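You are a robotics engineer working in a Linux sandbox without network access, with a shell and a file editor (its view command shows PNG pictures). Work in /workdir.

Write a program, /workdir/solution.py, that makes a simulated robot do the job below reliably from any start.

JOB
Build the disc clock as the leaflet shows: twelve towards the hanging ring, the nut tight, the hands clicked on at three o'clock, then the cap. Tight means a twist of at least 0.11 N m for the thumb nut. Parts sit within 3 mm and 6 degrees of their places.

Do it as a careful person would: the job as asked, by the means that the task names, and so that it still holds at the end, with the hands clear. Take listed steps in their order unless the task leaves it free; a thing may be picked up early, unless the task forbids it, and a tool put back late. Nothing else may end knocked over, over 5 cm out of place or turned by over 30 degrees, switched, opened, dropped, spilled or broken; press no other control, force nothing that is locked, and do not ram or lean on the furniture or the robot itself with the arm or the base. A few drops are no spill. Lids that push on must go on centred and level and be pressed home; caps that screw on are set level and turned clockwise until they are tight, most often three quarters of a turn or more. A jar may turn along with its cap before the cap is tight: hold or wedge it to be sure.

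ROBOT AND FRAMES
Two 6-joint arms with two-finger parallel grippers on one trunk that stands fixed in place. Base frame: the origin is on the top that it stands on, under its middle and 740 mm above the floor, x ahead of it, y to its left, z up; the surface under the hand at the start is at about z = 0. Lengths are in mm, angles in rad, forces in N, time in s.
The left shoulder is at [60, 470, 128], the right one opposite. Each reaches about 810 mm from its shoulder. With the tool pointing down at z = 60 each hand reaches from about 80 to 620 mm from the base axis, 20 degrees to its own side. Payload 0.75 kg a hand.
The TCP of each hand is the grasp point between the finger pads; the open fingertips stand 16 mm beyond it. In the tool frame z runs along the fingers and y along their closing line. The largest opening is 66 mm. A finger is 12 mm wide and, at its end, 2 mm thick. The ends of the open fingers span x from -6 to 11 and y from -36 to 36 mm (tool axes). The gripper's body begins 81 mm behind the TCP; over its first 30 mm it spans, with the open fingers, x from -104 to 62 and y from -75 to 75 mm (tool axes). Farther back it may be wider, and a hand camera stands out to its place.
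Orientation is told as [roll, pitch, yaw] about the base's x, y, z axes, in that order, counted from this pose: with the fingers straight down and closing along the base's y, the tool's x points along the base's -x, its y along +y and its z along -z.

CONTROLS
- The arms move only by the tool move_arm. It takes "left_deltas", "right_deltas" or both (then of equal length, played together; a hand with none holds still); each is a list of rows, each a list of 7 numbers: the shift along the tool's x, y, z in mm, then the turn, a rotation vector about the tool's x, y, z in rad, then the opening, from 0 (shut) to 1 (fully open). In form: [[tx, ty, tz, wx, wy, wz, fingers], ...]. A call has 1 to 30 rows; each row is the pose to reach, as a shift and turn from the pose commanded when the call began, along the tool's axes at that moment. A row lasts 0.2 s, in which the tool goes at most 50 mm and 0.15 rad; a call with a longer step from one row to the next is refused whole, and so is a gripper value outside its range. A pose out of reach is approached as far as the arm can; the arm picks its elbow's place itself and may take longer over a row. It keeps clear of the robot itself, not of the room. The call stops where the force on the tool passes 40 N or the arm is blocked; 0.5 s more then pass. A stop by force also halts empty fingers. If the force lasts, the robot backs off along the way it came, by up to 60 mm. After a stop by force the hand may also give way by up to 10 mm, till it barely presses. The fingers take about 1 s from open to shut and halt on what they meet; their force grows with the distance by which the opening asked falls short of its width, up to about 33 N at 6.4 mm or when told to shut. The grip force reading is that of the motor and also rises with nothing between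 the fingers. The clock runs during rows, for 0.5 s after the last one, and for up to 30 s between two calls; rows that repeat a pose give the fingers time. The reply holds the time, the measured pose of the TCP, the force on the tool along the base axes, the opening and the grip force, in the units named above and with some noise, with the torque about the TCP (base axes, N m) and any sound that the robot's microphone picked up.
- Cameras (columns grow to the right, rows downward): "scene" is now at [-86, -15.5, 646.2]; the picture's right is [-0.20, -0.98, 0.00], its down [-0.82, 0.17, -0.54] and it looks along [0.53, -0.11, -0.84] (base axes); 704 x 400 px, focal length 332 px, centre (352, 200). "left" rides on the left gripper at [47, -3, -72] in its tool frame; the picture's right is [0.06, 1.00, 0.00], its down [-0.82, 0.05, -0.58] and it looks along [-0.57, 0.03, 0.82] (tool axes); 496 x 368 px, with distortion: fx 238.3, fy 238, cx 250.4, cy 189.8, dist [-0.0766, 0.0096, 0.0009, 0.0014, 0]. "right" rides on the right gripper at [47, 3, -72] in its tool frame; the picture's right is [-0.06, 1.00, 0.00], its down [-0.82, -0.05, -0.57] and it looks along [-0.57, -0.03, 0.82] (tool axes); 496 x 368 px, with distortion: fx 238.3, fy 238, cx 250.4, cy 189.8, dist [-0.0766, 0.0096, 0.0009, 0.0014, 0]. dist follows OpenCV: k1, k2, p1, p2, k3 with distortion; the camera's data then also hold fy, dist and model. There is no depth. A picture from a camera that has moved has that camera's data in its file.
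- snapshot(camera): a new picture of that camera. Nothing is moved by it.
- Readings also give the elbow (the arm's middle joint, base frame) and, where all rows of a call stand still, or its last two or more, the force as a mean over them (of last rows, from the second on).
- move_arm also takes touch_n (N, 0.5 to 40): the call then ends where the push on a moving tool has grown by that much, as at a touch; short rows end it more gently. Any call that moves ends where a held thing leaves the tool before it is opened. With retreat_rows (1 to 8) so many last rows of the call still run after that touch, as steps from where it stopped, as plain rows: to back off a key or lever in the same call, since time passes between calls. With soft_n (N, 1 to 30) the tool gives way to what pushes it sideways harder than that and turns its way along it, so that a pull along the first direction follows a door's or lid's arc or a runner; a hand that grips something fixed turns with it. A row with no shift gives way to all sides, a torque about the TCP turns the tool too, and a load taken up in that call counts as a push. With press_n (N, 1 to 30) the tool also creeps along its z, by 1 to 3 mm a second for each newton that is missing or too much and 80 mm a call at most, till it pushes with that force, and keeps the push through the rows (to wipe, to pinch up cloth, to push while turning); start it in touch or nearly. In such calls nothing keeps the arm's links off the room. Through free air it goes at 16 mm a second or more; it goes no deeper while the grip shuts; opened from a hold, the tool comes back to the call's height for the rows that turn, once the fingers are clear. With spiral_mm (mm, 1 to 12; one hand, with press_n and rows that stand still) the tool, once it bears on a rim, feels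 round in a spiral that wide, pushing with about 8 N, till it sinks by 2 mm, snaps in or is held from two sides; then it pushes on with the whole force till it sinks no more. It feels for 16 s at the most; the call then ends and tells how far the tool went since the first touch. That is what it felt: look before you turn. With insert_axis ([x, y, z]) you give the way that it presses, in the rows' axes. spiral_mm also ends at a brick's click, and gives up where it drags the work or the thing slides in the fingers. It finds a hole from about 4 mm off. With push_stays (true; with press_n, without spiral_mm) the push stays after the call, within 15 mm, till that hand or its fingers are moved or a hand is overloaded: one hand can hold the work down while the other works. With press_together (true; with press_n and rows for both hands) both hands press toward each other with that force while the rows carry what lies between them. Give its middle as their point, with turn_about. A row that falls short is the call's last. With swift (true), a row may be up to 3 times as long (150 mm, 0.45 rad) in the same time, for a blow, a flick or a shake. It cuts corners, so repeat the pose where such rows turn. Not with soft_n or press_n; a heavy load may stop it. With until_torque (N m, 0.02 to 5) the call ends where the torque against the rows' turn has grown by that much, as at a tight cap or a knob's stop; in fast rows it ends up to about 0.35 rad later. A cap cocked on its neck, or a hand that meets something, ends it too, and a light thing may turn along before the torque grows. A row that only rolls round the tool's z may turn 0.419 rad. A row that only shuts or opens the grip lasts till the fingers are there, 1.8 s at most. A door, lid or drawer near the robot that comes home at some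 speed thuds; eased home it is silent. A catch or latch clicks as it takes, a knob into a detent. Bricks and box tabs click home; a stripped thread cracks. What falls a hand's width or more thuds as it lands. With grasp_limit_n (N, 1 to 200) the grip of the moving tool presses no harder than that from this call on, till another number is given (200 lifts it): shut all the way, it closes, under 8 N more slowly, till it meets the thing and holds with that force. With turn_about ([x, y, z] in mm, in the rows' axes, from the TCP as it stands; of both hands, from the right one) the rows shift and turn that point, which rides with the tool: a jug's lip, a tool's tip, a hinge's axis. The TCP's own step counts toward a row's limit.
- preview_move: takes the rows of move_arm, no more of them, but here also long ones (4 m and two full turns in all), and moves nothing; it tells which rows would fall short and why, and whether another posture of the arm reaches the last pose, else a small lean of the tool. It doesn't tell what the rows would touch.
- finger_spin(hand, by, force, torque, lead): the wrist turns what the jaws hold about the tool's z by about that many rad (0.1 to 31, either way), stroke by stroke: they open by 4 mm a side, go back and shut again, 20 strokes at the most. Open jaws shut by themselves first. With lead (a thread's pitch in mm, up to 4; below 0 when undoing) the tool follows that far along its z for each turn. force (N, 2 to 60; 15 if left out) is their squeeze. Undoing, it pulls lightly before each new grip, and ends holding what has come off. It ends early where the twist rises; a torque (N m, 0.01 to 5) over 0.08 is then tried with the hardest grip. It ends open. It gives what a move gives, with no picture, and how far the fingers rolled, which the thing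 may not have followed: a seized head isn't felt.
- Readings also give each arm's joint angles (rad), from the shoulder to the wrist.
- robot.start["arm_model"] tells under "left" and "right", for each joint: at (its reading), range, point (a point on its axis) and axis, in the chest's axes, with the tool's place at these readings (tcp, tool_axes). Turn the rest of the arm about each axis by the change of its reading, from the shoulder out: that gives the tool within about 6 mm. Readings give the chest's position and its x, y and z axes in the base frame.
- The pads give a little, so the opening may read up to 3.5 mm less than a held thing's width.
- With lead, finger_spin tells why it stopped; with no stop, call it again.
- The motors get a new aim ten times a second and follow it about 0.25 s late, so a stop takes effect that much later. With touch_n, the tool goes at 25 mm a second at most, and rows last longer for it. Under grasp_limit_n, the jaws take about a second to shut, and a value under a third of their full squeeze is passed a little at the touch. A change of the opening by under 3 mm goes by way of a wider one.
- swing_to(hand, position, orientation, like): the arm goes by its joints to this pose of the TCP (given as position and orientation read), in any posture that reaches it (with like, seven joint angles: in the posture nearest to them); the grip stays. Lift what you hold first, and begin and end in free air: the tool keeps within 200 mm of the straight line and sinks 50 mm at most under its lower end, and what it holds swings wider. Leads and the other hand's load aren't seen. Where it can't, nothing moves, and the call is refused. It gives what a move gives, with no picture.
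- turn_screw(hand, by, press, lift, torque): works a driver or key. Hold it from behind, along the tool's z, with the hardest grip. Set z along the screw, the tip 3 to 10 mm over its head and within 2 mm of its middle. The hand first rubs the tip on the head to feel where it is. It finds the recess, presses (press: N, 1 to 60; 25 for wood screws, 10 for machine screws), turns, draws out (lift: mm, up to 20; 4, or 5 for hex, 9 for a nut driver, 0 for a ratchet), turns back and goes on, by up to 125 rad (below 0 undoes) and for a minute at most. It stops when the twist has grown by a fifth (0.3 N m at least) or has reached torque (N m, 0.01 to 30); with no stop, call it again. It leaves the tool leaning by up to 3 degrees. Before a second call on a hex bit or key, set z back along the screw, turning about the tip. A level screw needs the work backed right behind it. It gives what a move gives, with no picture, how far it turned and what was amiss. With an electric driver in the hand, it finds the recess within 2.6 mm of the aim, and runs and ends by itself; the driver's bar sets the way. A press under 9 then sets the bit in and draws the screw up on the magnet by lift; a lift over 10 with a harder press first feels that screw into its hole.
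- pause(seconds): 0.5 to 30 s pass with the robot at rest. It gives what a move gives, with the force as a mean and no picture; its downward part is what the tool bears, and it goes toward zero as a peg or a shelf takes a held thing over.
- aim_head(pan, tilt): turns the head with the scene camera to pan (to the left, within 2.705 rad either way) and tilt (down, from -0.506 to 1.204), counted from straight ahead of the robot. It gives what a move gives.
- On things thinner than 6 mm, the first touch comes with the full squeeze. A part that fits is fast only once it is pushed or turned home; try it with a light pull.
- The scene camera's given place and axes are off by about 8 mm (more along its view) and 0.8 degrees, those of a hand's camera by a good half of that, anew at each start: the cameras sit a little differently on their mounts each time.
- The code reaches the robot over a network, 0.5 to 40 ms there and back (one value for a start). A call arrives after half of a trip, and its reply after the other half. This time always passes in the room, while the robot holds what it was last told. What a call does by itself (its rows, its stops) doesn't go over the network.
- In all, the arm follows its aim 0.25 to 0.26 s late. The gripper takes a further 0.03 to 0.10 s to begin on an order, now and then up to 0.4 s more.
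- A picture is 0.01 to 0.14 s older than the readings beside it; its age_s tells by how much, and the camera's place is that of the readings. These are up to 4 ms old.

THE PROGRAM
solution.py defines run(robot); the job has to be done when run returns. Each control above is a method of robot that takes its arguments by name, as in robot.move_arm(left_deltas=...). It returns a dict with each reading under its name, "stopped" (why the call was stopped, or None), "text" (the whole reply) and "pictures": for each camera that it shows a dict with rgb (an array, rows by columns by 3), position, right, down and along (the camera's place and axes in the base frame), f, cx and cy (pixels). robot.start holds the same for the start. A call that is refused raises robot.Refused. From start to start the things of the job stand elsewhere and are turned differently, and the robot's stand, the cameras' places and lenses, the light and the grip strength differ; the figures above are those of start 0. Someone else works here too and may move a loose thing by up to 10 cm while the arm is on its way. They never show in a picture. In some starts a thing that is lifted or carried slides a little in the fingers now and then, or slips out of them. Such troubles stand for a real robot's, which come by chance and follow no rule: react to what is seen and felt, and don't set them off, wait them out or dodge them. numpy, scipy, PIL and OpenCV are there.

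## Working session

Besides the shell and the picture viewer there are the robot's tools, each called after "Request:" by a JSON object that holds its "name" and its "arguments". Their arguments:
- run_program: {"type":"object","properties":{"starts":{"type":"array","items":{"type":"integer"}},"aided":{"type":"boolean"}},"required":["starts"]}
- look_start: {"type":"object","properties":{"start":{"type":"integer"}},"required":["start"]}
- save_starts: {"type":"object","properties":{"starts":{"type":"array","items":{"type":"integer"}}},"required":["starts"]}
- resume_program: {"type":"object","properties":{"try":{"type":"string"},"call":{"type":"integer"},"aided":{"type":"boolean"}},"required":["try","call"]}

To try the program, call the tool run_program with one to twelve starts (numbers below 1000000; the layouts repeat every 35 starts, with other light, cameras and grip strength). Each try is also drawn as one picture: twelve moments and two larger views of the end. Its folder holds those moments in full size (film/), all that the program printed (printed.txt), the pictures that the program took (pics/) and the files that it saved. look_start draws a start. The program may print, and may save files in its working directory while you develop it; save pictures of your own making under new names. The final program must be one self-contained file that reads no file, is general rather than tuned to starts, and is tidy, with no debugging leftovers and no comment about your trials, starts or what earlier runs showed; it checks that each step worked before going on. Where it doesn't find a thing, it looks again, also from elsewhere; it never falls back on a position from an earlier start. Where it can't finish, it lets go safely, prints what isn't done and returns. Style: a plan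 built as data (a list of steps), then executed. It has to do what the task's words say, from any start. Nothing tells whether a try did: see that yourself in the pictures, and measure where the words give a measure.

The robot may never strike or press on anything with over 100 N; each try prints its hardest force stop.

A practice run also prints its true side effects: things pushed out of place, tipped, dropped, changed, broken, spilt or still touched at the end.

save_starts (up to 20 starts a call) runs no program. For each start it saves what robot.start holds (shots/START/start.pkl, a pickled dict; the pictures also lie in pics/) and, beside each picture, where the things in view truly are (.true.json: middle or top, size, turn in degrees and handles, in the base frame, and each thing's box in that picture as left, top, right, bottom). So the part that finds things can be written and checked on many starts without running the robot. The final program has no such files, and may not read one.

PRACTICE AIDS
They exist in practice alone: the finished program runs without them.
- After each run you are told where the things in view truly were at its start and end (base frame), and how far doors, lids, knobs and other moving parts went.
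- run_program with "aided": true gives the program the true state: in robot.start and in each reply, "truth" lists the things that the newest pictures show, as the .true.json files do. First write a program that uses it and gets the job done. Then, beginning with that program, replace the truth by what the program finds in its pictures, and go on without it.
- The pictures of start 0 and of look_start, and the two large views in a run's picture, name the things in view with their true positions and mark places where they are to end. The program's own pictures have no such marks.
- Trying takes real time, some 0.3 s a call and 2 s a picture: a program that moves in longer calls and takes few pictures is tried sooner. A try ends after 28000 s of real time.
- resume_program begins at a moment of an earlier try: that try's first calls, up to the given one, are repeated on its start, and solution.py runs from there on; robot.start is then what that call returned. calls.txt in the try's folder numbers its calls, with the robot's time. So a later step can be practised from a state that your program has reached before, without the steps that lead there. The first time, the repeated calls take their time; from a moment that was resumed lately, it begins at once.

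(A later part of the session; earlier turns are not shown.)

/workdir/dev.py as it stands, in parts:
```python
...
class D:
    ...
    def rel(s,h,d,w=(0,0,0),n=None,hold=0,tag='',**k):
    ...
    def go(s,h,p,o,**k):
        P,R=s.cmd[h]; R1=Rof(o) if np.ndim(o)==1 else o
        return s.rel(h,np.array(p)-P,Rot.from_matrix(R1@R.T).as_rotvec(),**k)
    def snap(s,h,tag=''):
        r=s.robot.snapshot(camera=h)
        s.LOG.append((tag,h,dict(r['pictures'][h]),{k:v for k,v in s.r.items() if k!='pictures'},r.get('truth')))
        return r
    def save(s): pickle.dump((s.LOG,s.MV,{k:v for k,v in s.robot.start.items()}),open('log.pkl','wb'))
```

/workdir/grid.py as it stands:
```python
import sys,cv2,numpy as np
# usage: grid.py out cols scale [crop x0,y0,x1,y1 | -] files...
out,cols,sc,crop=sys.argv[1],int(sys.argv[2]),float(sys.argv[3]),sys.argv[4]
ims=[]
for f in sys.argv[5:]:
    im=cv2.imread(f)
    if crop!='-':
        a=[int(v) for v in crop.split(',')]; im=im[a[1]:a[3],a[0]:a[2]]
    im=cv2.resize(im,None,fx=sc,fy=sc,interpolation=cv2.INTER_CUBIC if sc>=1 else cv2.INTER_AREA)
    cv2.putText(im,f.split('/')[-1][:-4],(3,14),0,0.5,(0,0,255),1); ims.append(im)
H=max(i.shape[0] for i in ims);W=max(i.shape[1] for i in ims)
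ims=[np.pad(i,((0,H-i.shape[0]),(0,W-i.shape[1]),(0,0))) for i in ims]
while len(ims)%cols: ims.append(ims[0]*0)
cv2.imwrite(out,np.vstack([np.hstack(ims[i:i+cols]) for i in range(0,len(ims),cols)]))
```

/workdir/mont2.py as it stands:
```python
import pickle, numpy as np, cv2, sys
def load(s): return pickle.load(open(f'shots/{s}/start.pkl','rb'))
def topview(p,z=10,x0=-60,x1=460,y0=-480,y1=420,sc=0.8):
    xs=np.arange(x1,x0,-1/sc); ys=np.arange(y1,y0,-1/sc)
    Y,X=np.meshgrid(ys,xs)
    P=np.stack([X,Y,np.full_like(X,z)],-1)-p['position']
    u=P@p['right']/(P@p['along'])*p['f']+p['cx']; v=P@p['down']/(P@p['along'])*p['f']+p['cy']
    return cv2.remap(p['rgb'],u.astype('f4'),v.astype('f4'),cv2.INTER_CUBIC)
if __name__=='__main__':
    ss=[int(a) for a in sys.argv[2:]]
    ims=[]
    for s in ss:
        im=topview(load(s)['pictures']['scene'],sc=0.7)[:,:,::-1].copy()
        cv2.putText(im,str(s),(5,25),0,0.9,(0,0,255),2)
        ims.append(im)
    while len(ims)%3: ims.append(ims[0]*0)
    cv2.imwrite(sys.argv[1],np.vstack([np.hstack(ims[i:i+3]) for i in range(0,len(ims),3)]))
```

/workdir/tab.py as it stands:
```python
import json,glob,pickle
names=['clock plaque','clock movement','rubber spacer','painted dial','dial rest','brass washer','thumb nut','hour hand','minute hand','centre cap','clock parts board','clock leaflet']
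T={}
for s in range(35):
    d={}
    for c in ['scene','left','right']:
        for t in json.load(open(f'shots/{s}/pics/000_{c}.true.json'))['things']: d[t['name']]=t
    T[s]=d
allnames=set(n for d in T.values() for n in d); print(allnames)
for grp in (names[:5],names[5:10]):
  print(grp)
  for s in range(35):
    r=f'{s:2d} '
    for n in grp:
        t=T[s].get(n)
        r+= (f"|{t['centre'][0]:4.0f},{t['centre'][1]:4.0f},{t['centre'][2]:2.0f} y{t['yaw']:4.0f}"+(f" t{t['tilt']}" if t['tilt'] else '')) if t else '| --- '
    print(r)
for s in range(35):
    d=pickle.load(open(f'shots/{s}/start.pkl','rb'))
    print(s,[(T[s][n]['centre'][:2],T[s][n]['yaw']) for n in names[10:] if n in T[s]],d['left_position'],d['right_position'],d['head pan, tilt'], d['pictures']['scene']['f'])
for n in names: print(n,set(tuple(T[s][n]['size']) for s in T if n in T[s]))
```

View /workdir/tmp/a.png

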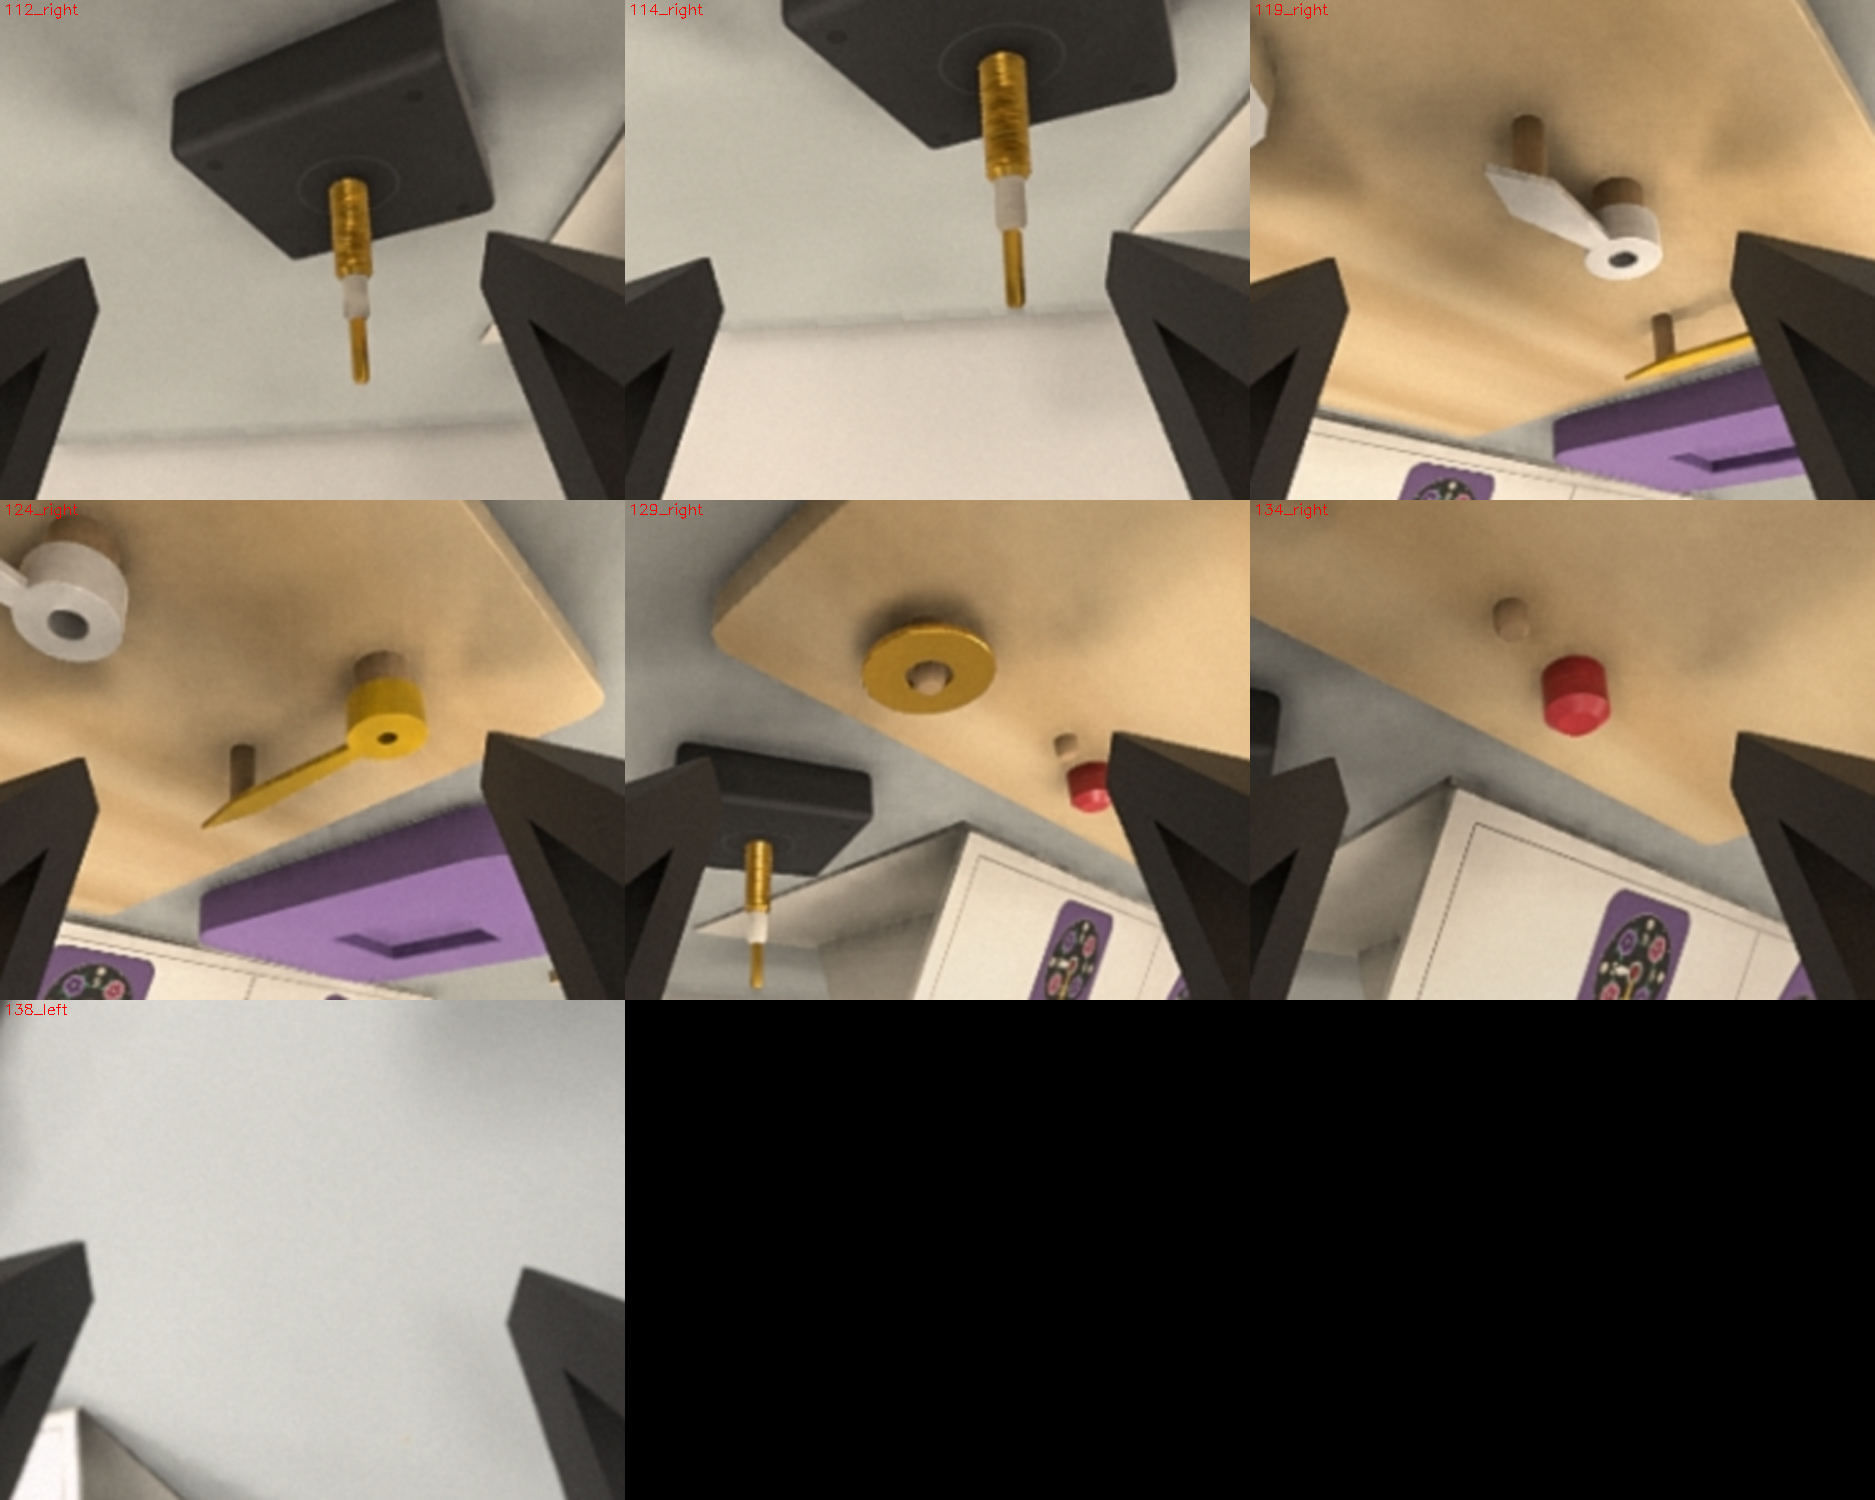

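```bash
cd /workdir; cat > kin.py <<'E'
import numpy as np
from scipy.spatial.transform import Rotation as Rot
J=[0,1,3,4,5,6]
class Kin:
    def __init__(s,start,h):
        m=start['arm_model'][h]; C=np.array(start['chest axes']).T; c=np.array(start['chest position'])
        s.at=np.array(m['at'])[J]; s.pt=np.array(m['point'])[J]@C.T+c; s.ax=np.array(m['axis'])[J]@C.T; s.ax/=np.linalg.norm(s.ax,axis=1)[:,None]
        s.p=C@np.array(m['tcp'])+c; s.R=Rot.from_matrix(C@np.array(m['tool_axes']).T).as_matrix(); s.range=np.array(m['range'])[J]
    def fk(s,q,jac=False):
        R=np.eye(3); t=np.zeros(3); A=[];P=[]
        for i in range(6):
            A.append(R@s.ax[i]); P.append(R@s.pt[i]+t)
            Ri=Rot.from_rotvec(s.ax[i]*(q[i]-s.at[i])).as_matrix()
            t=t+R@(s.pt[i]-Ri@s.pt[i]); R=R@Ri
        p=R@s.p+t; Rt=R@s.R
        if jac:
            A=np.array(A);P=np.array(P)
            return p,Rt,np.vstack([np.cross(A,p-P).T,A.T])
        return p,Rt
    def ik(s,p,R,q):
        q=np.array(q,float)
        for _ in range(60):
            p0,Rt,Jm=s.fk(q,True)
            e=np.r_[p-p0,200*Rot.from_matrix(R@Rt.T).as_rotvec()]; Jm[3:]*=200
            if np.linalg.norm(e)<1e-3: break
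            dq=np.linalg.solve(Jm.T@Jm+1e-1*np.eye(6),Jm.T@e); q+=dq*min(1,0.3/np.abs(dq).max())
        return q
E
cat > an2.py <<'E'
import pickle,numpy as np
from kin import *; from dev import Rof
np.set_printoptions(precision=2,suppress=True,linewidth=200)
L,MV,st=pickle.load(open('runs/005_start0/log.pkl','rb'))
K={h:Kin(st,h) for h in('left','right')}
prev=None
for i,(tag,h,c,r) in enumerate(MV):
    q=np.array(r[h+'_joint angles'])[J]; p,R=K[h].fk(q); pm=np.array(r[h+'_position']);Rm=Rof(r[h+'_orientation'])
    qm=K[h].ik(pm,Rm,q); qc=K[h].ik(*c,q)
    if i>=88 or i<12 or 30<i<60 and i%2: print(i,tag,h[0],'fkerr',p-pm,'e',np.degrees(qc-qm),'dq',np.degrees(qm-prev) if prev is not None else '')
    prev=qm
print(MV[-2][3]['text'])
E
python3 an2.py
```

```text
0  r fkerr [ 0.24 -0.01  0.58] e [ 0.01 -0.05  0.46  0.33  0.08  0.19] dq 
1  r fkerr [0.23 0.16 0.18] e [ 0.19  0.01 -1.14  0.73  0.21  0.19] dq [ 27.56  32.68 -28.64  -0.39  -2.65  27.73]
2 ax0 r fkerr [ 0.   -0.54 -0.83] e [-0.02 -0.2  -0.59  0.7  -0.02  0.04] dq [-0.02  0.33 -0.74  0.04  0.31 -0.09]
3 ax0 r fkerr [ 0.06 -0.13 -0.46] e [-0.25 -0.09 -0.72  0.7   0.   -0.18] dq [-0.01  0.02 -0.06 -0.    0.05 -0.01]
4 ax0 r fkerr [-0.32  0.1   0.26] e [-0.27 -0.27 -0.45  0.73 -0.19 -0.32] dq [-0.21  0.3  -0.47 -0.04  0.27 -0.09]
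5 ax0 r fkerr [-0.14  0.14  0.  ] e [-0.23 -0.23 -0.53  0.74 -0.15 -0.29] dq [-0.26  0.08 -0.11 -0.    0.03 -0.26]
6 ax0 r fkerr [-0.09  0.31 -0.36] e [-0.35 -0.17 -0.64  0.74 -0.1  -0.4 ] dq [-0.11  0.06 -0.1  -0.    0.04 -0.11]
7 ax0 r fkerr [-0.18  0.29 -0.64] e [-0.28 -0.09 -0.74  0.74 -0.07 -0.34] dq [-0.29  0.05 -0.1  -0.    0.05 -0.29]
8 ax0 r fkerr [-0.34  0.35  0.5 ] e [-0.25 -0.05 -0.68  0.73 -0.11 -0.36] dq [-0.26  0.09 -0.27  0.02  0.12 -0.2 ]
9 ax0 r fkerr [-0.16  0.09  0.02] e [-0.23 -0.26 -0.45  0.73 -0.14 -0.33] dq [-0.25  0.33 -0.45 -0.    0.11 -0.25]
10 ax0 r fkerr [-0.26 -0.01 -0.08] e [ 0.01 -0.41 -0.18  0.73 -0.25 -0.1 ] dq [-0.01  0.02 -0.05 -0.    0.03 -0.01]
11 ax0 r fkerr [-0.26 -0.11 -0.08] e [ 0.23 -0.56  0.06  0.73 -0.35  0.13] dq [ 0.    0.02 -0.03  0.    0.01  0.  ]
31 ax1 r fkerr [-0.46  0.7   0.26] e [-0.22 -0.3  -0.66  0.76 -0.07 -0.28] dq [-0.01  0.01 -0.51 -0.02  0.19 -0.01]
33 ax1 r fkerr [-0.65  0.28  0.16] e [-0.1  -0.2  -0.53  0.83 -0.15 -0.17] dq [-0.02  0.43 -0.61  0.    0.17 -0.03]
35 ax1 r fkerr [-0.62  0.43  0.24] e [ 0.04 -0.13 -0.48  0.83 -0.28 -0.02] dq [-0.01  0.35 -0.83  0.    0.48 -0.02]
37 ax1 r fkerr [-0.51  0.01  0.08] e [ 0.15 -0.24 -0.56  0.83 -0.08  0.1 ] dq [ 0.04  0.35 -0.55 -0.08  0.05  0.05]
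39 ax1 r fkerr [-0.37  0.55  0.77] e [ 0.16 -0.78  0.35  0.83 -0.46  0.11] dq [ 0.02  0.04 -0.04  0.    0.01  0.02]
41 ax1 r fkerr [-0.32  0.27  0.76] e [ 0.02 -1.56  1.    0.79 -0.58 -0.03] dq [ 0.01  0.03  0.42  0.01 -0.09  0.01]
43 ax1 r fkerr [-0.35  0.2  -0.24] e [-0.11 -1.78  0.81  0.77 -0.48 -0.17] dq [ 0.   -0.53  0.88  0.03 -0.46  0.  ]
45 ax1 r fkerr [ 0.01  0.08 -0.4 ] e [-0.26 -1.78  0.83  0.77 -0.5  -0.32] dq [ 0.01 -0.35  0.62 -0.   -0.27  0.01]
47 ax1 r fkerr [0.29 0.28 0.43] e [-0.31 -1.64  0.67  0.77 -0.47 -0.38] dq [-0.1  -0.39  0.45 -0.   -0.07 -0.1 ]
49 ax1 r fkerr [-0.03  0.07  0.45] e [-0.32 -1.53  0.41  0.78 -0.32 -0.4 ] dq [-0.1  -0.53  0.84 -0.   -0.31 -0.1 ]
51 ax1 r fkerr [-0.01  0.15 -0.03] e [-0.34 -1.47  0.41  0.74 -0.27 -0.47] dq [-0.04 -0.36  0.52  0.04 -0.27  0.01]
53 ax1 r fkerr [-0.42  0.59  0.39] e [-0.24 -1.22 -0.07  0.79 -0.15 -0.32] dq [-0.01 -0.03 -0.01 -0.04  0.15 -0.06]
55 ax1 r fkerr [-0.43  0.18  0.01] e [-0.09 -0.47 -0.74  0.75 -0.12 -0.16] dq [-0.04 -0.06 -0.37  0.11  0.1  -0.07]
57 ax1 r fkerr [ 0.24  0.56 -0.07] e [ 0.07 -0.16 -0.61  0.85 -0.11 -0.01] dq [-0.04  0.35 -0.47 -0.    0.12 -0.04]
59 ax1 r fkerr [0.17 0.4  0.12] e [ 0.11 -0.29 -0.36  0.84 -0.23  0.03] dq [ 0.07  0.55 -0.88  0.    0.34  0.06]
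88 ax2 r fkerr [ 0.3  -0.21  0.41] e [-0.01 -1.   -0.47  0.9  -0.18 -0.1 ] dq [ 0.06 -0.01 -0.06 -0.12  0.27  0.09]
89  r fkerr [ 0.25  0.23 -0.07] e [-0.21 -1.02  0.77  0.75 -0.09 -0.41] dq [-17.51 -28.36  30.69   0.14  -3.63 -17.4 ]
90  r fkerr [0.03 0.19 0.  ] e [-0.28  0.02  0.35 -0.15 -0.51  0.32] dq [  0.03  -9.91  32.86 -54.96 -34.4   40.44]
91  r fkerr [-0.38 -0.18 -0.37] e [-0.42  0.54  0.44  0.01 -0.71  0.27] dq [ -1.88   6.02   1.43 -10.    -5.03  10.59]
92  r fkerr [-0.04  0.13  0.21] e [ 0.46  0.43  0.58 -0.3  -0.15  0.92] dq [  2.14   3.4    3.03 -22.96   5.57  23.9 ]
93  r fkerr [0.09 0.14 0.16] e [-0.75 -0.28 -0.8   1.17 -0.42 -1.  ] dq [  0.2  -14.52  -7.62  39.99   5.43 -44.45]
94  r fkerr [-0.52  0.57  0.25] e [-0.55 -0.11 -0.11  1.79 -0.36 -1.58] dq [ 35.83 -20.23  14.56  14.66  -3.53 -25.05]
95  r fkerr [-0.39  0.31  0.02] e [-0.51  0.13 -0.12  2.19 -0.73 -1.7 ] dq [ -0.03  10.85   7.75 -18.48 -14.03  21.89]
96  r fkerr [-0.13 -0.04 -0.2 ] e [-0.51 -0.28 -1.32  2.16 -0.04 -2.  ] dq [ -0.   -10.69  -6.55  18.11  13.71 -21.47]
97  r fkerr [-0.07  0.28  0.51] e [-0.05  0.11 -1.35  1.86 -0.33 -1.25] dq [ 3.11 14.12 -8.97 -4.73 -2.43  8.06]
98  r fkerr [-0.1  -0.27 -0.53] e [-0.04 -0.08 -0.07  2.07 -0.66 -1.41] dq [ -0.01  10.16   5.03 -18.08 -11.12  21.43]
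99  r fkerr [-0.27 -0.12 -0.17] e [-0.45 -1.01 -0.9   2.29 -0.39 -2.28] dq [  0.41  -9.05  -5.47  17.65  11.17 -20.4 ]
100  r fkerr [-0.38  0.16  0.22] e [-0.3   0.37 -0.66  0.55  0.28 -0.24] dq [ -70.42  -12.76    7.76   65.98   -5.08 -115.81]
101  r fkerr [0.2  0.08 0.43] e [ 0.08  0.32  0.4  -0.49 -0.18  0.85] dq [ -0.38  11.37   6.26  23.69 -14.51 -26.31]
102  r fkerr [-0.11  0.05 -0.3 ] e [ 0.12 -0.14 -0.96 -0.57  0.49  1.19] dq [ -0.04 -10.86  -5.96 -22.57  14.3   24.88]
103  r fkerr [-0.24 -0.28 -0.41] e [ 0.34  0.48 -1.05  0.61  0.06 -0.05] dq [ 20.35  11.04  -6.79 -18.81 -10.02  32.89]
104  r fkerr [0.06 0.17 0.28] e [ 0.48  0.59  0.22  1.38 -0.07 -1.07] dq [ -0.15  10.4    4.82  17.02 -15.83 -17.35]
105  r fkerr [ 0.3  -0.07  0.38] e [ 0.07 -0.22 -0.86  0.66  0.41 -0.14] dq [  0.41  -9.7   -5.01 -17.08  15.48  17.44]
106  l fkerr [0.01 0.3  0.23] e [ 74.58 -12.94  18.17 -37.29 -15.79  58.66] dq [-23.43 -17.38 -13.36  -1.37  45.12   5.7 ]
107  l fkerr [-0.03 -0.29 -0.07] e [ 74.99  -0.45  18.14 -56.57 -25.39  83.97] dq [ -0.38  -0.9   15.53   0.17 -11.75   0.09]
108  l fkerr [-0.31  0.2  -0.12] e [ 75.09 -17.33  22.39 -36.87 -18.21  57.48] dq [ -0.12   5.28 -19.75  -0.58  14.16   1.09]
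clock: 107.3
left_position: [230.1, 381.8, 116.7]
left_orientation: [-0.089, -0.29, -0.44]
left_ft_force: [0.5, 0.2, -2.0]
left_mean force: [13.67, -2.49, -3.12]
left_ft_torque: [0.0, 0.01, -0.02]
left_gripper_width: 66.1
left_grasp_force: 0.1
left_joint angles: [0.365, -0.716, 0.0, 2.578, 0.131, 1.002, -0.145]
left_elbow: [-81.9, 524.0, 394.0]
right_position: [265.4, -249.5, 99.8]
right_orientation: [-0.009, -0.586, 0.911]
right_ft_force: [0.5, -0.1, -0.4]
right_mean force: [0.52, 0.26, 0.35]
right_ft_torque: [-0.01, 0.06, -0.01]
right_gripper_width: 66.1
right_grasp_force: 0.1
right_joint angles: [0.777, -0.398, 0.0, 2.538, 0.159, 0.424, -0.257]
right_elbow: [16.2, -513.0, 428.0]
left joints allow a turn about the tool's z of: [2.793, -3.142]
the left upper arm leant on something, up to 41 N
chest position: [-0.1, 0.1, 128.1]
chest axes: [[1.0, 0.0001, 0.0], [-0.0001, 1.0, 0.0001], [0.0, -0.0001, 1.0]]
head pan, tilt: [-0.206, 0.997]
hardest press of base, trunk or arm so far: 41 N
stops so far: 2
stopped in row 6 (left hand): the arm was blocked (upper arm on something outside); the commanded pose is now the measured one
```

```bash
cd /workdir; cat > an3.py <<'E'
import pickle,numpy as np,cv2
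from mont2 import *
ims=[]
for s in (0,2,6,12,18,26):
    p=load(s)['pictures']['scene']
    im=topview(p,z=0,x0=-250,x1=800,y0=-700,y1=900,sc=0.38)[:,:,::-1].copy()
    for y in (500,600,700): cv2.line(im,(int((900-y)*.38),0),(int((900-y)*.38),399),(0,0,255),1)
    for x in (0,400,600): cv2.line(im,(0,int((800-x)*.38)),(30,int((800-x)*.38)),(255,0,0),1)
    cv2.putText(im,str(s),(5,25),0,0.9,(0,0,255),2); ims.append(im)
cv2.imwrite('tmp/a.png',np.vstack([np.hstack(ims[:3]),np.hstack(ims[3:])]))
E
python3 an3.py; grep -v "^{" runs/005_start0/printed.txt | head; python3 - <<'E'
import pickle
L,MV,st=pickle.load(open('/workdir/runs/005_start0/log.pkl','rb'))
for m in MV[-3:]: print(m[3]['left_position'],m[3]['left_elbow'],m[3]['stopped'],[k for k in m[3] if not k.startswith(('left_','right_'))])
E
```

```text
[203.9, -21.2, 102.6] [-0.03, -0.005, 0.002] [-0.5, -1.5, -0.8]
[203.9, -20.8, 103.0] [-0.028, -0.005, 0.002] [0.3, -1.9, -0.8]
[204.2, -20.6, 103.8] [-0.026, -0.007, 0.001] [-0.2, -0.1, -0.9]
[252.9, 369.6, 197.6] [-78.0, 522.9, 396.0] stopped in row 9 (left hand): the arm was blocked (upper arm on something outside); the commanded pose is now the measured one ['stopped', 'text', 'clock', "left joints allow a turn about the tool's z of", 'the left upper arm leant on something, up to 42 N', 'chest position', 'chest axes', 'head pan, tilt', 'hardest press of base, trunk or arm so far', 'stops so far', 'stopped in row 9 (left hand)']
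[230.1, 381.8, 116.7] [-81.9, 524.0, 394.0] stopped in row 6 (left hand): the arm was blocked (upper arm on something outside); the commanded pose is now the measured one ['stopped', 'text', 'clock', "left joints allow a turn about the tool's z of", 'the left upper arm leant on something, up to 41 N', 'chest position', 'chest axes', 'head pan, tilt', 'hardest press of base, trunk or arm so far', 'stops so far', 'stopped in row 6 (left hand)']
[265.6, 367.9, 204.4] [-59.0, 515.0, 405.9] None ['stopped', 'text', 'clock', "left joints allow a turn about the tool's z of", 'the left upper arm leant on something, up to 6 N', 'chest position', 'chest axes', 'head pan, tilt', 'hardest press of base, trunk or arm so far', 'stops so far']
```

View /workdir/tmp/a.png

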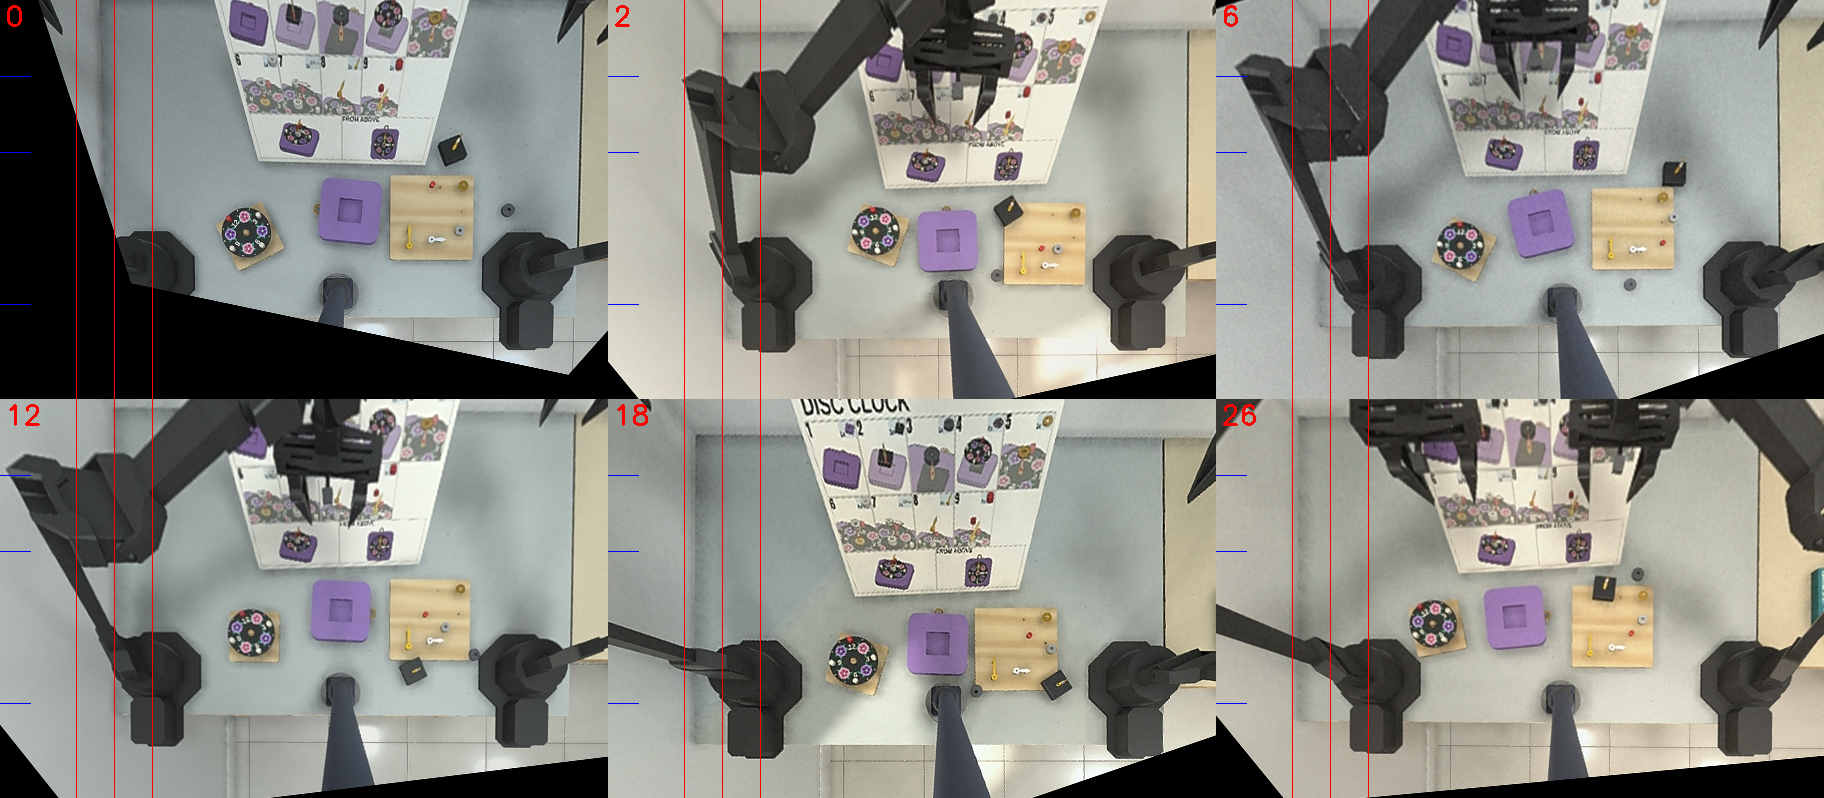

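```bash
cd /workdir; cat > solution.py <<'E'
import sys; sys.path.insert(0,'/workdir')
from dev import *
from kin import *
def run(robot):
    d=D(robot); K={h:Kin(robot.start,h) for h in('left','right')}
    t=d.T['clock plaque']; a=np.radians(t['yaw']); c=np.array(t['centre'])-9*np.array([-np.sin(a),np.cos(a),0]); c[2]=0
    b=np.array(d.T['clock parts board']['centre']); b[2]=0
    d.go('left',[300,330,230],[0,0,0]); d.snap('scene','scene')
    def wiggle(h):
        for j in range(6):
            for sg in (1,-1):
                q=K[h].ik(*d.cmd[h],np.array(d.r[h+'_joint angles'])[J])
                q2=q.copy(); q2[j]+=sg*np.radians(2.5); d.go(h,*K[h].fk(q2),n=2,tag=f'w{j}'); d.go(h,*K[h].fk(q),n=2,hold=1,tag=f'w{j}'); d.snap(h,f'plaque w{j} {sg}')
    h='right'
    d.go(h,b+[0,0,200],[0,0,0],hold=1); d.snap(h,'board')
    d.go(h,b+[30,0,110],[0,0,0],hold=1); d.snap(h,'board')
    d.go(h,b+[30,-50,60],[0,0,0],hold=1); d.snap(h,'board')
    d.go(h,b+[-30,30,60],[0,0,1.2],hold=1); d.snap(h,'board')
    d.go(h,b+[0,0,120],[0,0,0])
    d.go(h,c+[0,0,100],[0,0,0],hold=1)
    for g in (0.6,0.36,0.2,0.0,1):
        d.g[h]=g; d.rel(h,[0,0,0],n=6); d.snap(h,f'plaque g{g}')
    wiggle(h)
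    for yaw in (0.8,1.6,2.4,3.1,2.0,0,-0.8,-1.5,0):
        d.go(h,c+[0,0,100],[0,0,yaw],hold=1); d.snap(h,f'plaque yaw{yaw}')
    for v in ([0,0,60],[0,0,160],[30,-40,100],[-10,-60,100]):
        d.go(h,c+v,[0,0,0],hold=1); d.snap(h,'plaque pos')
    d.go(h,[280,-280,220],[0,0,0])
    h='left'
    d.go(h,c+[0,0,200],[0,0,0],hold=1); d.snap(h,'plaque pos')
    d.go(h,c+[0,0,100],[0,0,0],hold=1)
    for g in (0.36,0.0,1):
        d.g[h]=g; d.rel(h,[0,0,0],n=6); d.snap(h,f'plaque g{g}')
    for yaw in (-1.2,-2.4,0,1.2,0):
        d.go(h,c+[0,0,100],[0,0,yaw],hold=1); d.snap(h,f'plaque yaw{yaw}')
    c=np.array(d.T['painted dial']['centre']); c[2]=0
    for v,yaw in (([30,-30,130],0),([30,-30,90],0),([0,-40,70],-1.2),([40,0,70],0)):
        d.go(h,c+v,[0,0,yaw],hold=1); d.snap(h,'dial'); print(d.r['left_elbow'],d.r['left_joint angles'])
    d.save()
E
```

```text
(no output)
```

Request:
{"name": "run_program", "arguments": {"starts": [1,4,12], "aided": true}}

```text
start 1: the program ran to its end; ended at 118 s after 112 calls; force stops 0; side effects: none; picture: runs/006_start1/film.png
truly, at the start (base frame, mm): clock plaque middle [161.0, 51.0, 10.0], turned -179.0 degrees; rubber spacer middle [81.0, -215.0, 10.0], turned -131.0 degrees; painted dial middle [174.0, 235.0, 35.0], turned -80.0 degrees; brass washer middle [273.0, -260.0, 18.0], turned -90.0 degrees; clock movement middle [386.0, -234.0, 31.0], turned -112.0 degrees; thumb nut middle [191.0, -286.0, 14.0], turned 46.0 degrees; hour hand middle [138.0, -194.0, 21.0], turned -90.0 degrees; minute hand middle [147.0, -125.0, 21.0], turned -90.0 degrees; centre cap middle [282.0, -167.0, 15.0], turned 162.0 degrees; clock leaflet middle [433.0, 48.0, 133.0], turned -92.0 degrees;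 dial rest middle [174.0, 235.0, 18.0], turned -105.0 degrees; clock parts board middle [198.0, -185.0, 12.0], turned -90.0 degrees
truly, at the end (base frame, mm): clock plaque middle [161.0, 51.0, 10.0], turned -179.0 degrees; rubber spacer middle [81.0, -215.0, 10.0], turned -131.0 degrees; painted dial middle [174.0, 235.0, 35.0], turned -80.0 degrees; brass washer middle [273.0, -260.0, 18.0], turned -90.0 degrees; clock movement middle [386.0, -234.0, 31.0], turned -112.0 degrees; thumb nut middle [191.0, -286.0, 14.0], turned 46.0 degrees; hour hand middle [138.0, -194.0, 21.0], turned -90.0 degrees; minute hand middle [147.0, -125.0, 21.0], turned -90.0 degrees; centre cap middle [282.0, -167.0, 15.0], turned 162.0 degrees; dial rest middle [174.0, 235.0, 18.0], turned -105.0 degrees; clock parts board middle [198.0, -185.0, 12.0], turned -90.0 degrees; clock leaflet middle [433.0, 48.0, 133.0], turned -92.0 degrees
[69.1, 453.1, 433.1] [1.075, -0.131, 0.0, 2.059, -0.002, 1.21, 1.075]
[76.0, 441.0, 432.0] [1.075, -0.089, 0.0, 2.133, -0.003, 1.08, 1.075]
[77.0, 430.0, 430.9] [1.175, -0.054, 0.0, 2.178, -0.01, 1.002, -0.012]
[76.1, 445.0, 431.9] [1.0, -0.099, 0.0, 2.238, -0.005, 0.998, 0.988]

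start 4: the program ran to its end; ended at 122 s after 112 calls; force stops 0; side effects: none; picture: runs/006_start4/film.png
truly, at the start (base frame, mm): clock plaque middle [177.0, 36.0, 10.0], turned -79.0 degrees; rubber spacer middle [31.0, -138.0, 5.0], turned -83.0 degrees; painted dial middle [212.0, 232.0, 35.0], turned -70.0 degrees; brass washer middle [273.0, -260.0, 18.0], turned -90.0 degrees; clock movement middle [65.0, -214.0, 35.0], turned 179.0 degrees; thumb nut middle [160.0, -246.0, 14.0], turned -160.0 degrees; hour hand middle [138.0, -194.0, 21.0], turned -90.0 degrees; minute hand middle [147.0, -125.0, 21.0], turned -90.0 degrees; centre cap middle [175.0, -210.0, 15.0], turned 10.0 degrees; clock leaflet middle [437.0, 15.0, 133.0], turned -95.0 degrees; clock parts board middle [198.0, -185.0, 12.0], turned -90.0 degrees; dial rest middle [212.0, 232.0, 18.0], turned -95.0 degrees; brush box middle [270.0, -723.0, 10.0], turned 1.0 degrees
truly, at the end (base frame, mm): clock plaque middle [177.0, 36.0, 10.0], turned -79.0 degrees; rubber spacer middle [31.0, -138.0, 5.0], turned -83.0 degrees; painted dial middle [212.0, 232.0, 35.0], turned -70.0 degrees; brass washer middle [273.0, -260.0, 18.0], turned -90.0 degrees; clock movement middle [65.0, -214.0, 35.0], turned 179.0 degrees; thumb nut middle [160.0, -246.0, 14.0], turned -160.0 degrees; hour hand middle [138.0, -194.0, 21.0], turned -90.0 degrees; minute hand middle [147.0, -125.0, 21.0], turned -90.0 degrees; centre cap middle [175.0, -210.0, 15.0], turned 10.0 degrees; dial rest middle [212.0, 232.0, 18.0], turned -95.0 degrees; clock parts board middle [198.0, -185.0, 12.0], turned -90.0 degrees; clock leaflet middle [437.0, 15.0, 133.0], turned -95.0 degrees
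[85.0, 433.1, 431.1] [0.981, -0.049, 0.0, 1.969, -0.002, 1.218, 0.977]
[91.0, 423.8, 429.1] [0.981, -0.014, 0.0, 2.053, -0.002, 1.087, 0.977]
[88.2, 418.8, 428.2] [1.066, -0.003, 0.0, 2.112, -0.002, 1.016, -0.12]
[93.9, 428.0, 429.0] [0.895, -0.019, 0.0, 2.152, 0.007, 1.007, 0.873]

start 12: the program ran to its end; ended at 120 s after 112 calls; force stops 0; side effects: none; picture: runs/006_start12/film.png
truly, at the start (base frame, mm): clock plaque middle [216.0, -10.0, 10.0], turned 178.0 degrees; rubber spacer middle [107.0, -352.0, 10.0], turned 0.0 degrees; painted dial middle [152.0, 225.0, 35.0], turned -66.0 degrees; brass washer middle [273.0, -310.0, 18.0], turned -90.0 degrees; clock movement middle [58.0, -190.0, 35.0], turned -153.0 degrees; thumb nut middle [176.0, -273.0, 14.0], turned 125.0 degrees; hour hand middle [138.0, -244.0, 21.0], turned -90.0 degrees; minute hand middle [147.0, -175.0, 21.0], turned -90.0 degrees; centre cap middle [209.0, -221.0, 15.0], turned -103.0 degrees; clock leaflet middle [433.0, 6.0, 133.0], turned -88.0 degrees; dial rest middle [152.0, 225.0, 18.0], turned -91.0 degrees; clock parts board middle [198.0, -235.0, 12.0], turned -90.0 degrees
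truly, at the end (base frame, mm): clock plaque middle [216.0, -10.0, 10.0], turned 178.0 degrees; rubber spacer middle [107.0, -352.0, 10.0], turned 0.0 degrees; painted dial middle [152.0, 225.0, 35.0], turned -66.0 degrees; brass washer middle [273.0, -310.0, 18.0], turned -90.0 degrees; clock movement middle [58.0, -190.0, 35.0], turned -153.0 degrees; thumb nut middle [176.0, -273.0, 14.0], turned 125.0 degrees; hour hand middle [138.0, -244.0, 21.0], turned -90.0 degrees; minute hand middle [147.0, -175.0, 21.0], turned -90.0 degrees; centre cap middle [209.0, -221.0, 15.0], turned -103.0 degrees; dial rest middle [152.0, 225.0, 18.0], turned -91.0 degrees; clock parts board middle [198.0, -235.0, 12.0], turned -90.0 degrees; clock leaflet middle [433.0, 6.0, 133.0], turned -88.0 degrees
[67.2, 453.0, 433.0] [1.159, -0.136, 0.0, 2.056, 0.0, 1.218, 1.159]
[71.9, 442.2, 432.0] [1.152, -0.096, 0.0, 2.142, 0.002, 1.077, 1.152]
[73.1, 430.1, 431.0] [1.255, -0.058, 0.0, 2.18, -0.005, 1.002, 0.072]
[73.0, 446.0, 433.1] [1.082, -0.106, 0.0, 2.255, 0.0, 0.99, 1.075]
```

```bash
cd /workdir; ls runs; cat runs/*_start12/printed.txt
```

```text
002_start1
004_start0
005_start0
006_start1
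006_start12
006_start4
[67.2, 453.0, 433.0] [1.159, -0.136, 0.0, 2.056, 0.0, 1.218, 1.159]
[71.9, 442.2, 432.0] [1.152, -0.096, 0.0, 2.142, 0.002, 1.077, 1.152]
[73.1, 430.1, 431.0] [1.255, -0.058, 0.0, 2.18, -0.005, 1.002, 0.072]
[73.0, 446.0, 433.1] [1.082, -0.106, 0.0, 2.255, 0.0, 0.99, 1.075]
```

```bash
cd /workdir
python3 - <<'E'
import pickle,cv2,numpy as np
ims=[]
for s,idx in ((1,(1,3,7,8,24,25)),(4,(2,7,41,44,45,46))):
    L,MV,st=pickle.load(open(f'runs/006_start{s}/log.pkl','rb'))
    if s==1: print([(i,l[0],l[1][0]) for i,l in enumerate(L)])
    for i in idx:
        im=L[i][2]['rgb'][:,:,::-1].copy(); cv2.putText(im,f'{s} {i} {L[i][0]}',(3,14),0,.5,(0,0,255),1); ims.append(im)
cv2.imwrite('tmp/a.png',np.vstack([np.hstack(ims[i:i+4]) for i in (0,4,8)]))
E
```

```text
[(0, 'scene', 's'), (1, 'board', 'r'), (2, 'board', 'r'), (3, 'board', 'r'), (4, 'board', 'r'), (5, 'plaque g0.6', 'r'), (6, 'plaque g0.36', 'r'), (7, 'plaque g0.2', 'r'), (8, 'plaque g0.0', 'r'), (9, 'plaque g1', 'r'), (10, 'plaque w0 1', 'r'), (11, 'plaque w0 -1', 'r'), (12, 'plaque w1 1', 'r'), (13, 'plaque w1 -1', 'r'), (14, 'plaque w2 1', 'r'), (15, 'plaque w2 -1', 'r'), (16, 'plaque w3 1', 'r'), (17, 'plaque w3 -1', 'r'), (18, 'plaque w4 1', 'r'), (19, 'plaque w4 -1', 'r'), (20, 'plaque w5 1', 'r'), (21, 'plaque w5 -1', 'r'), (22, 'plaque yaw0.8', 'r'), (23, 'plaque yaw1.6', 'r'), (24, 'plaque yaw2.4', 'r'), (25, 'plaque yaw3.1', 'r'), (26, 'plaque yaw2.0', 'r'), (27, 'plaque yaw0', 'r'), (28, 'plaque yaw-0.8', 'r'), (29, 'plaque yaw-1.5', 'r'), (30, 'plaque yaw0', 'r'), (31, 'plaque pos', 'r'), (32, 'plaque pos', 'r'), (33, 'plaque pos', 'r'), (34, 'plaque pos', 'r'), (35, 'plaque pos', 'l'), (36, 'plaque g0.36', 'l'), (37, 'plaque g0.0', 'l'), (38, 'plaque g1', 'l'), (39, 'plaque yaw-1.2',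 'l'), (40, 'plaque yaw-2.4', 'l'), (41, 'plaque yaw0', 'l'), (42, 'plaque yaw1.2', 'l'), (43, 'plaque yaw0', 'l'), (44, 'dial', 'l'), (45, 'dial', 'l'), (46, 'dial', 'l'), (47, 'dial', 'l')]
```

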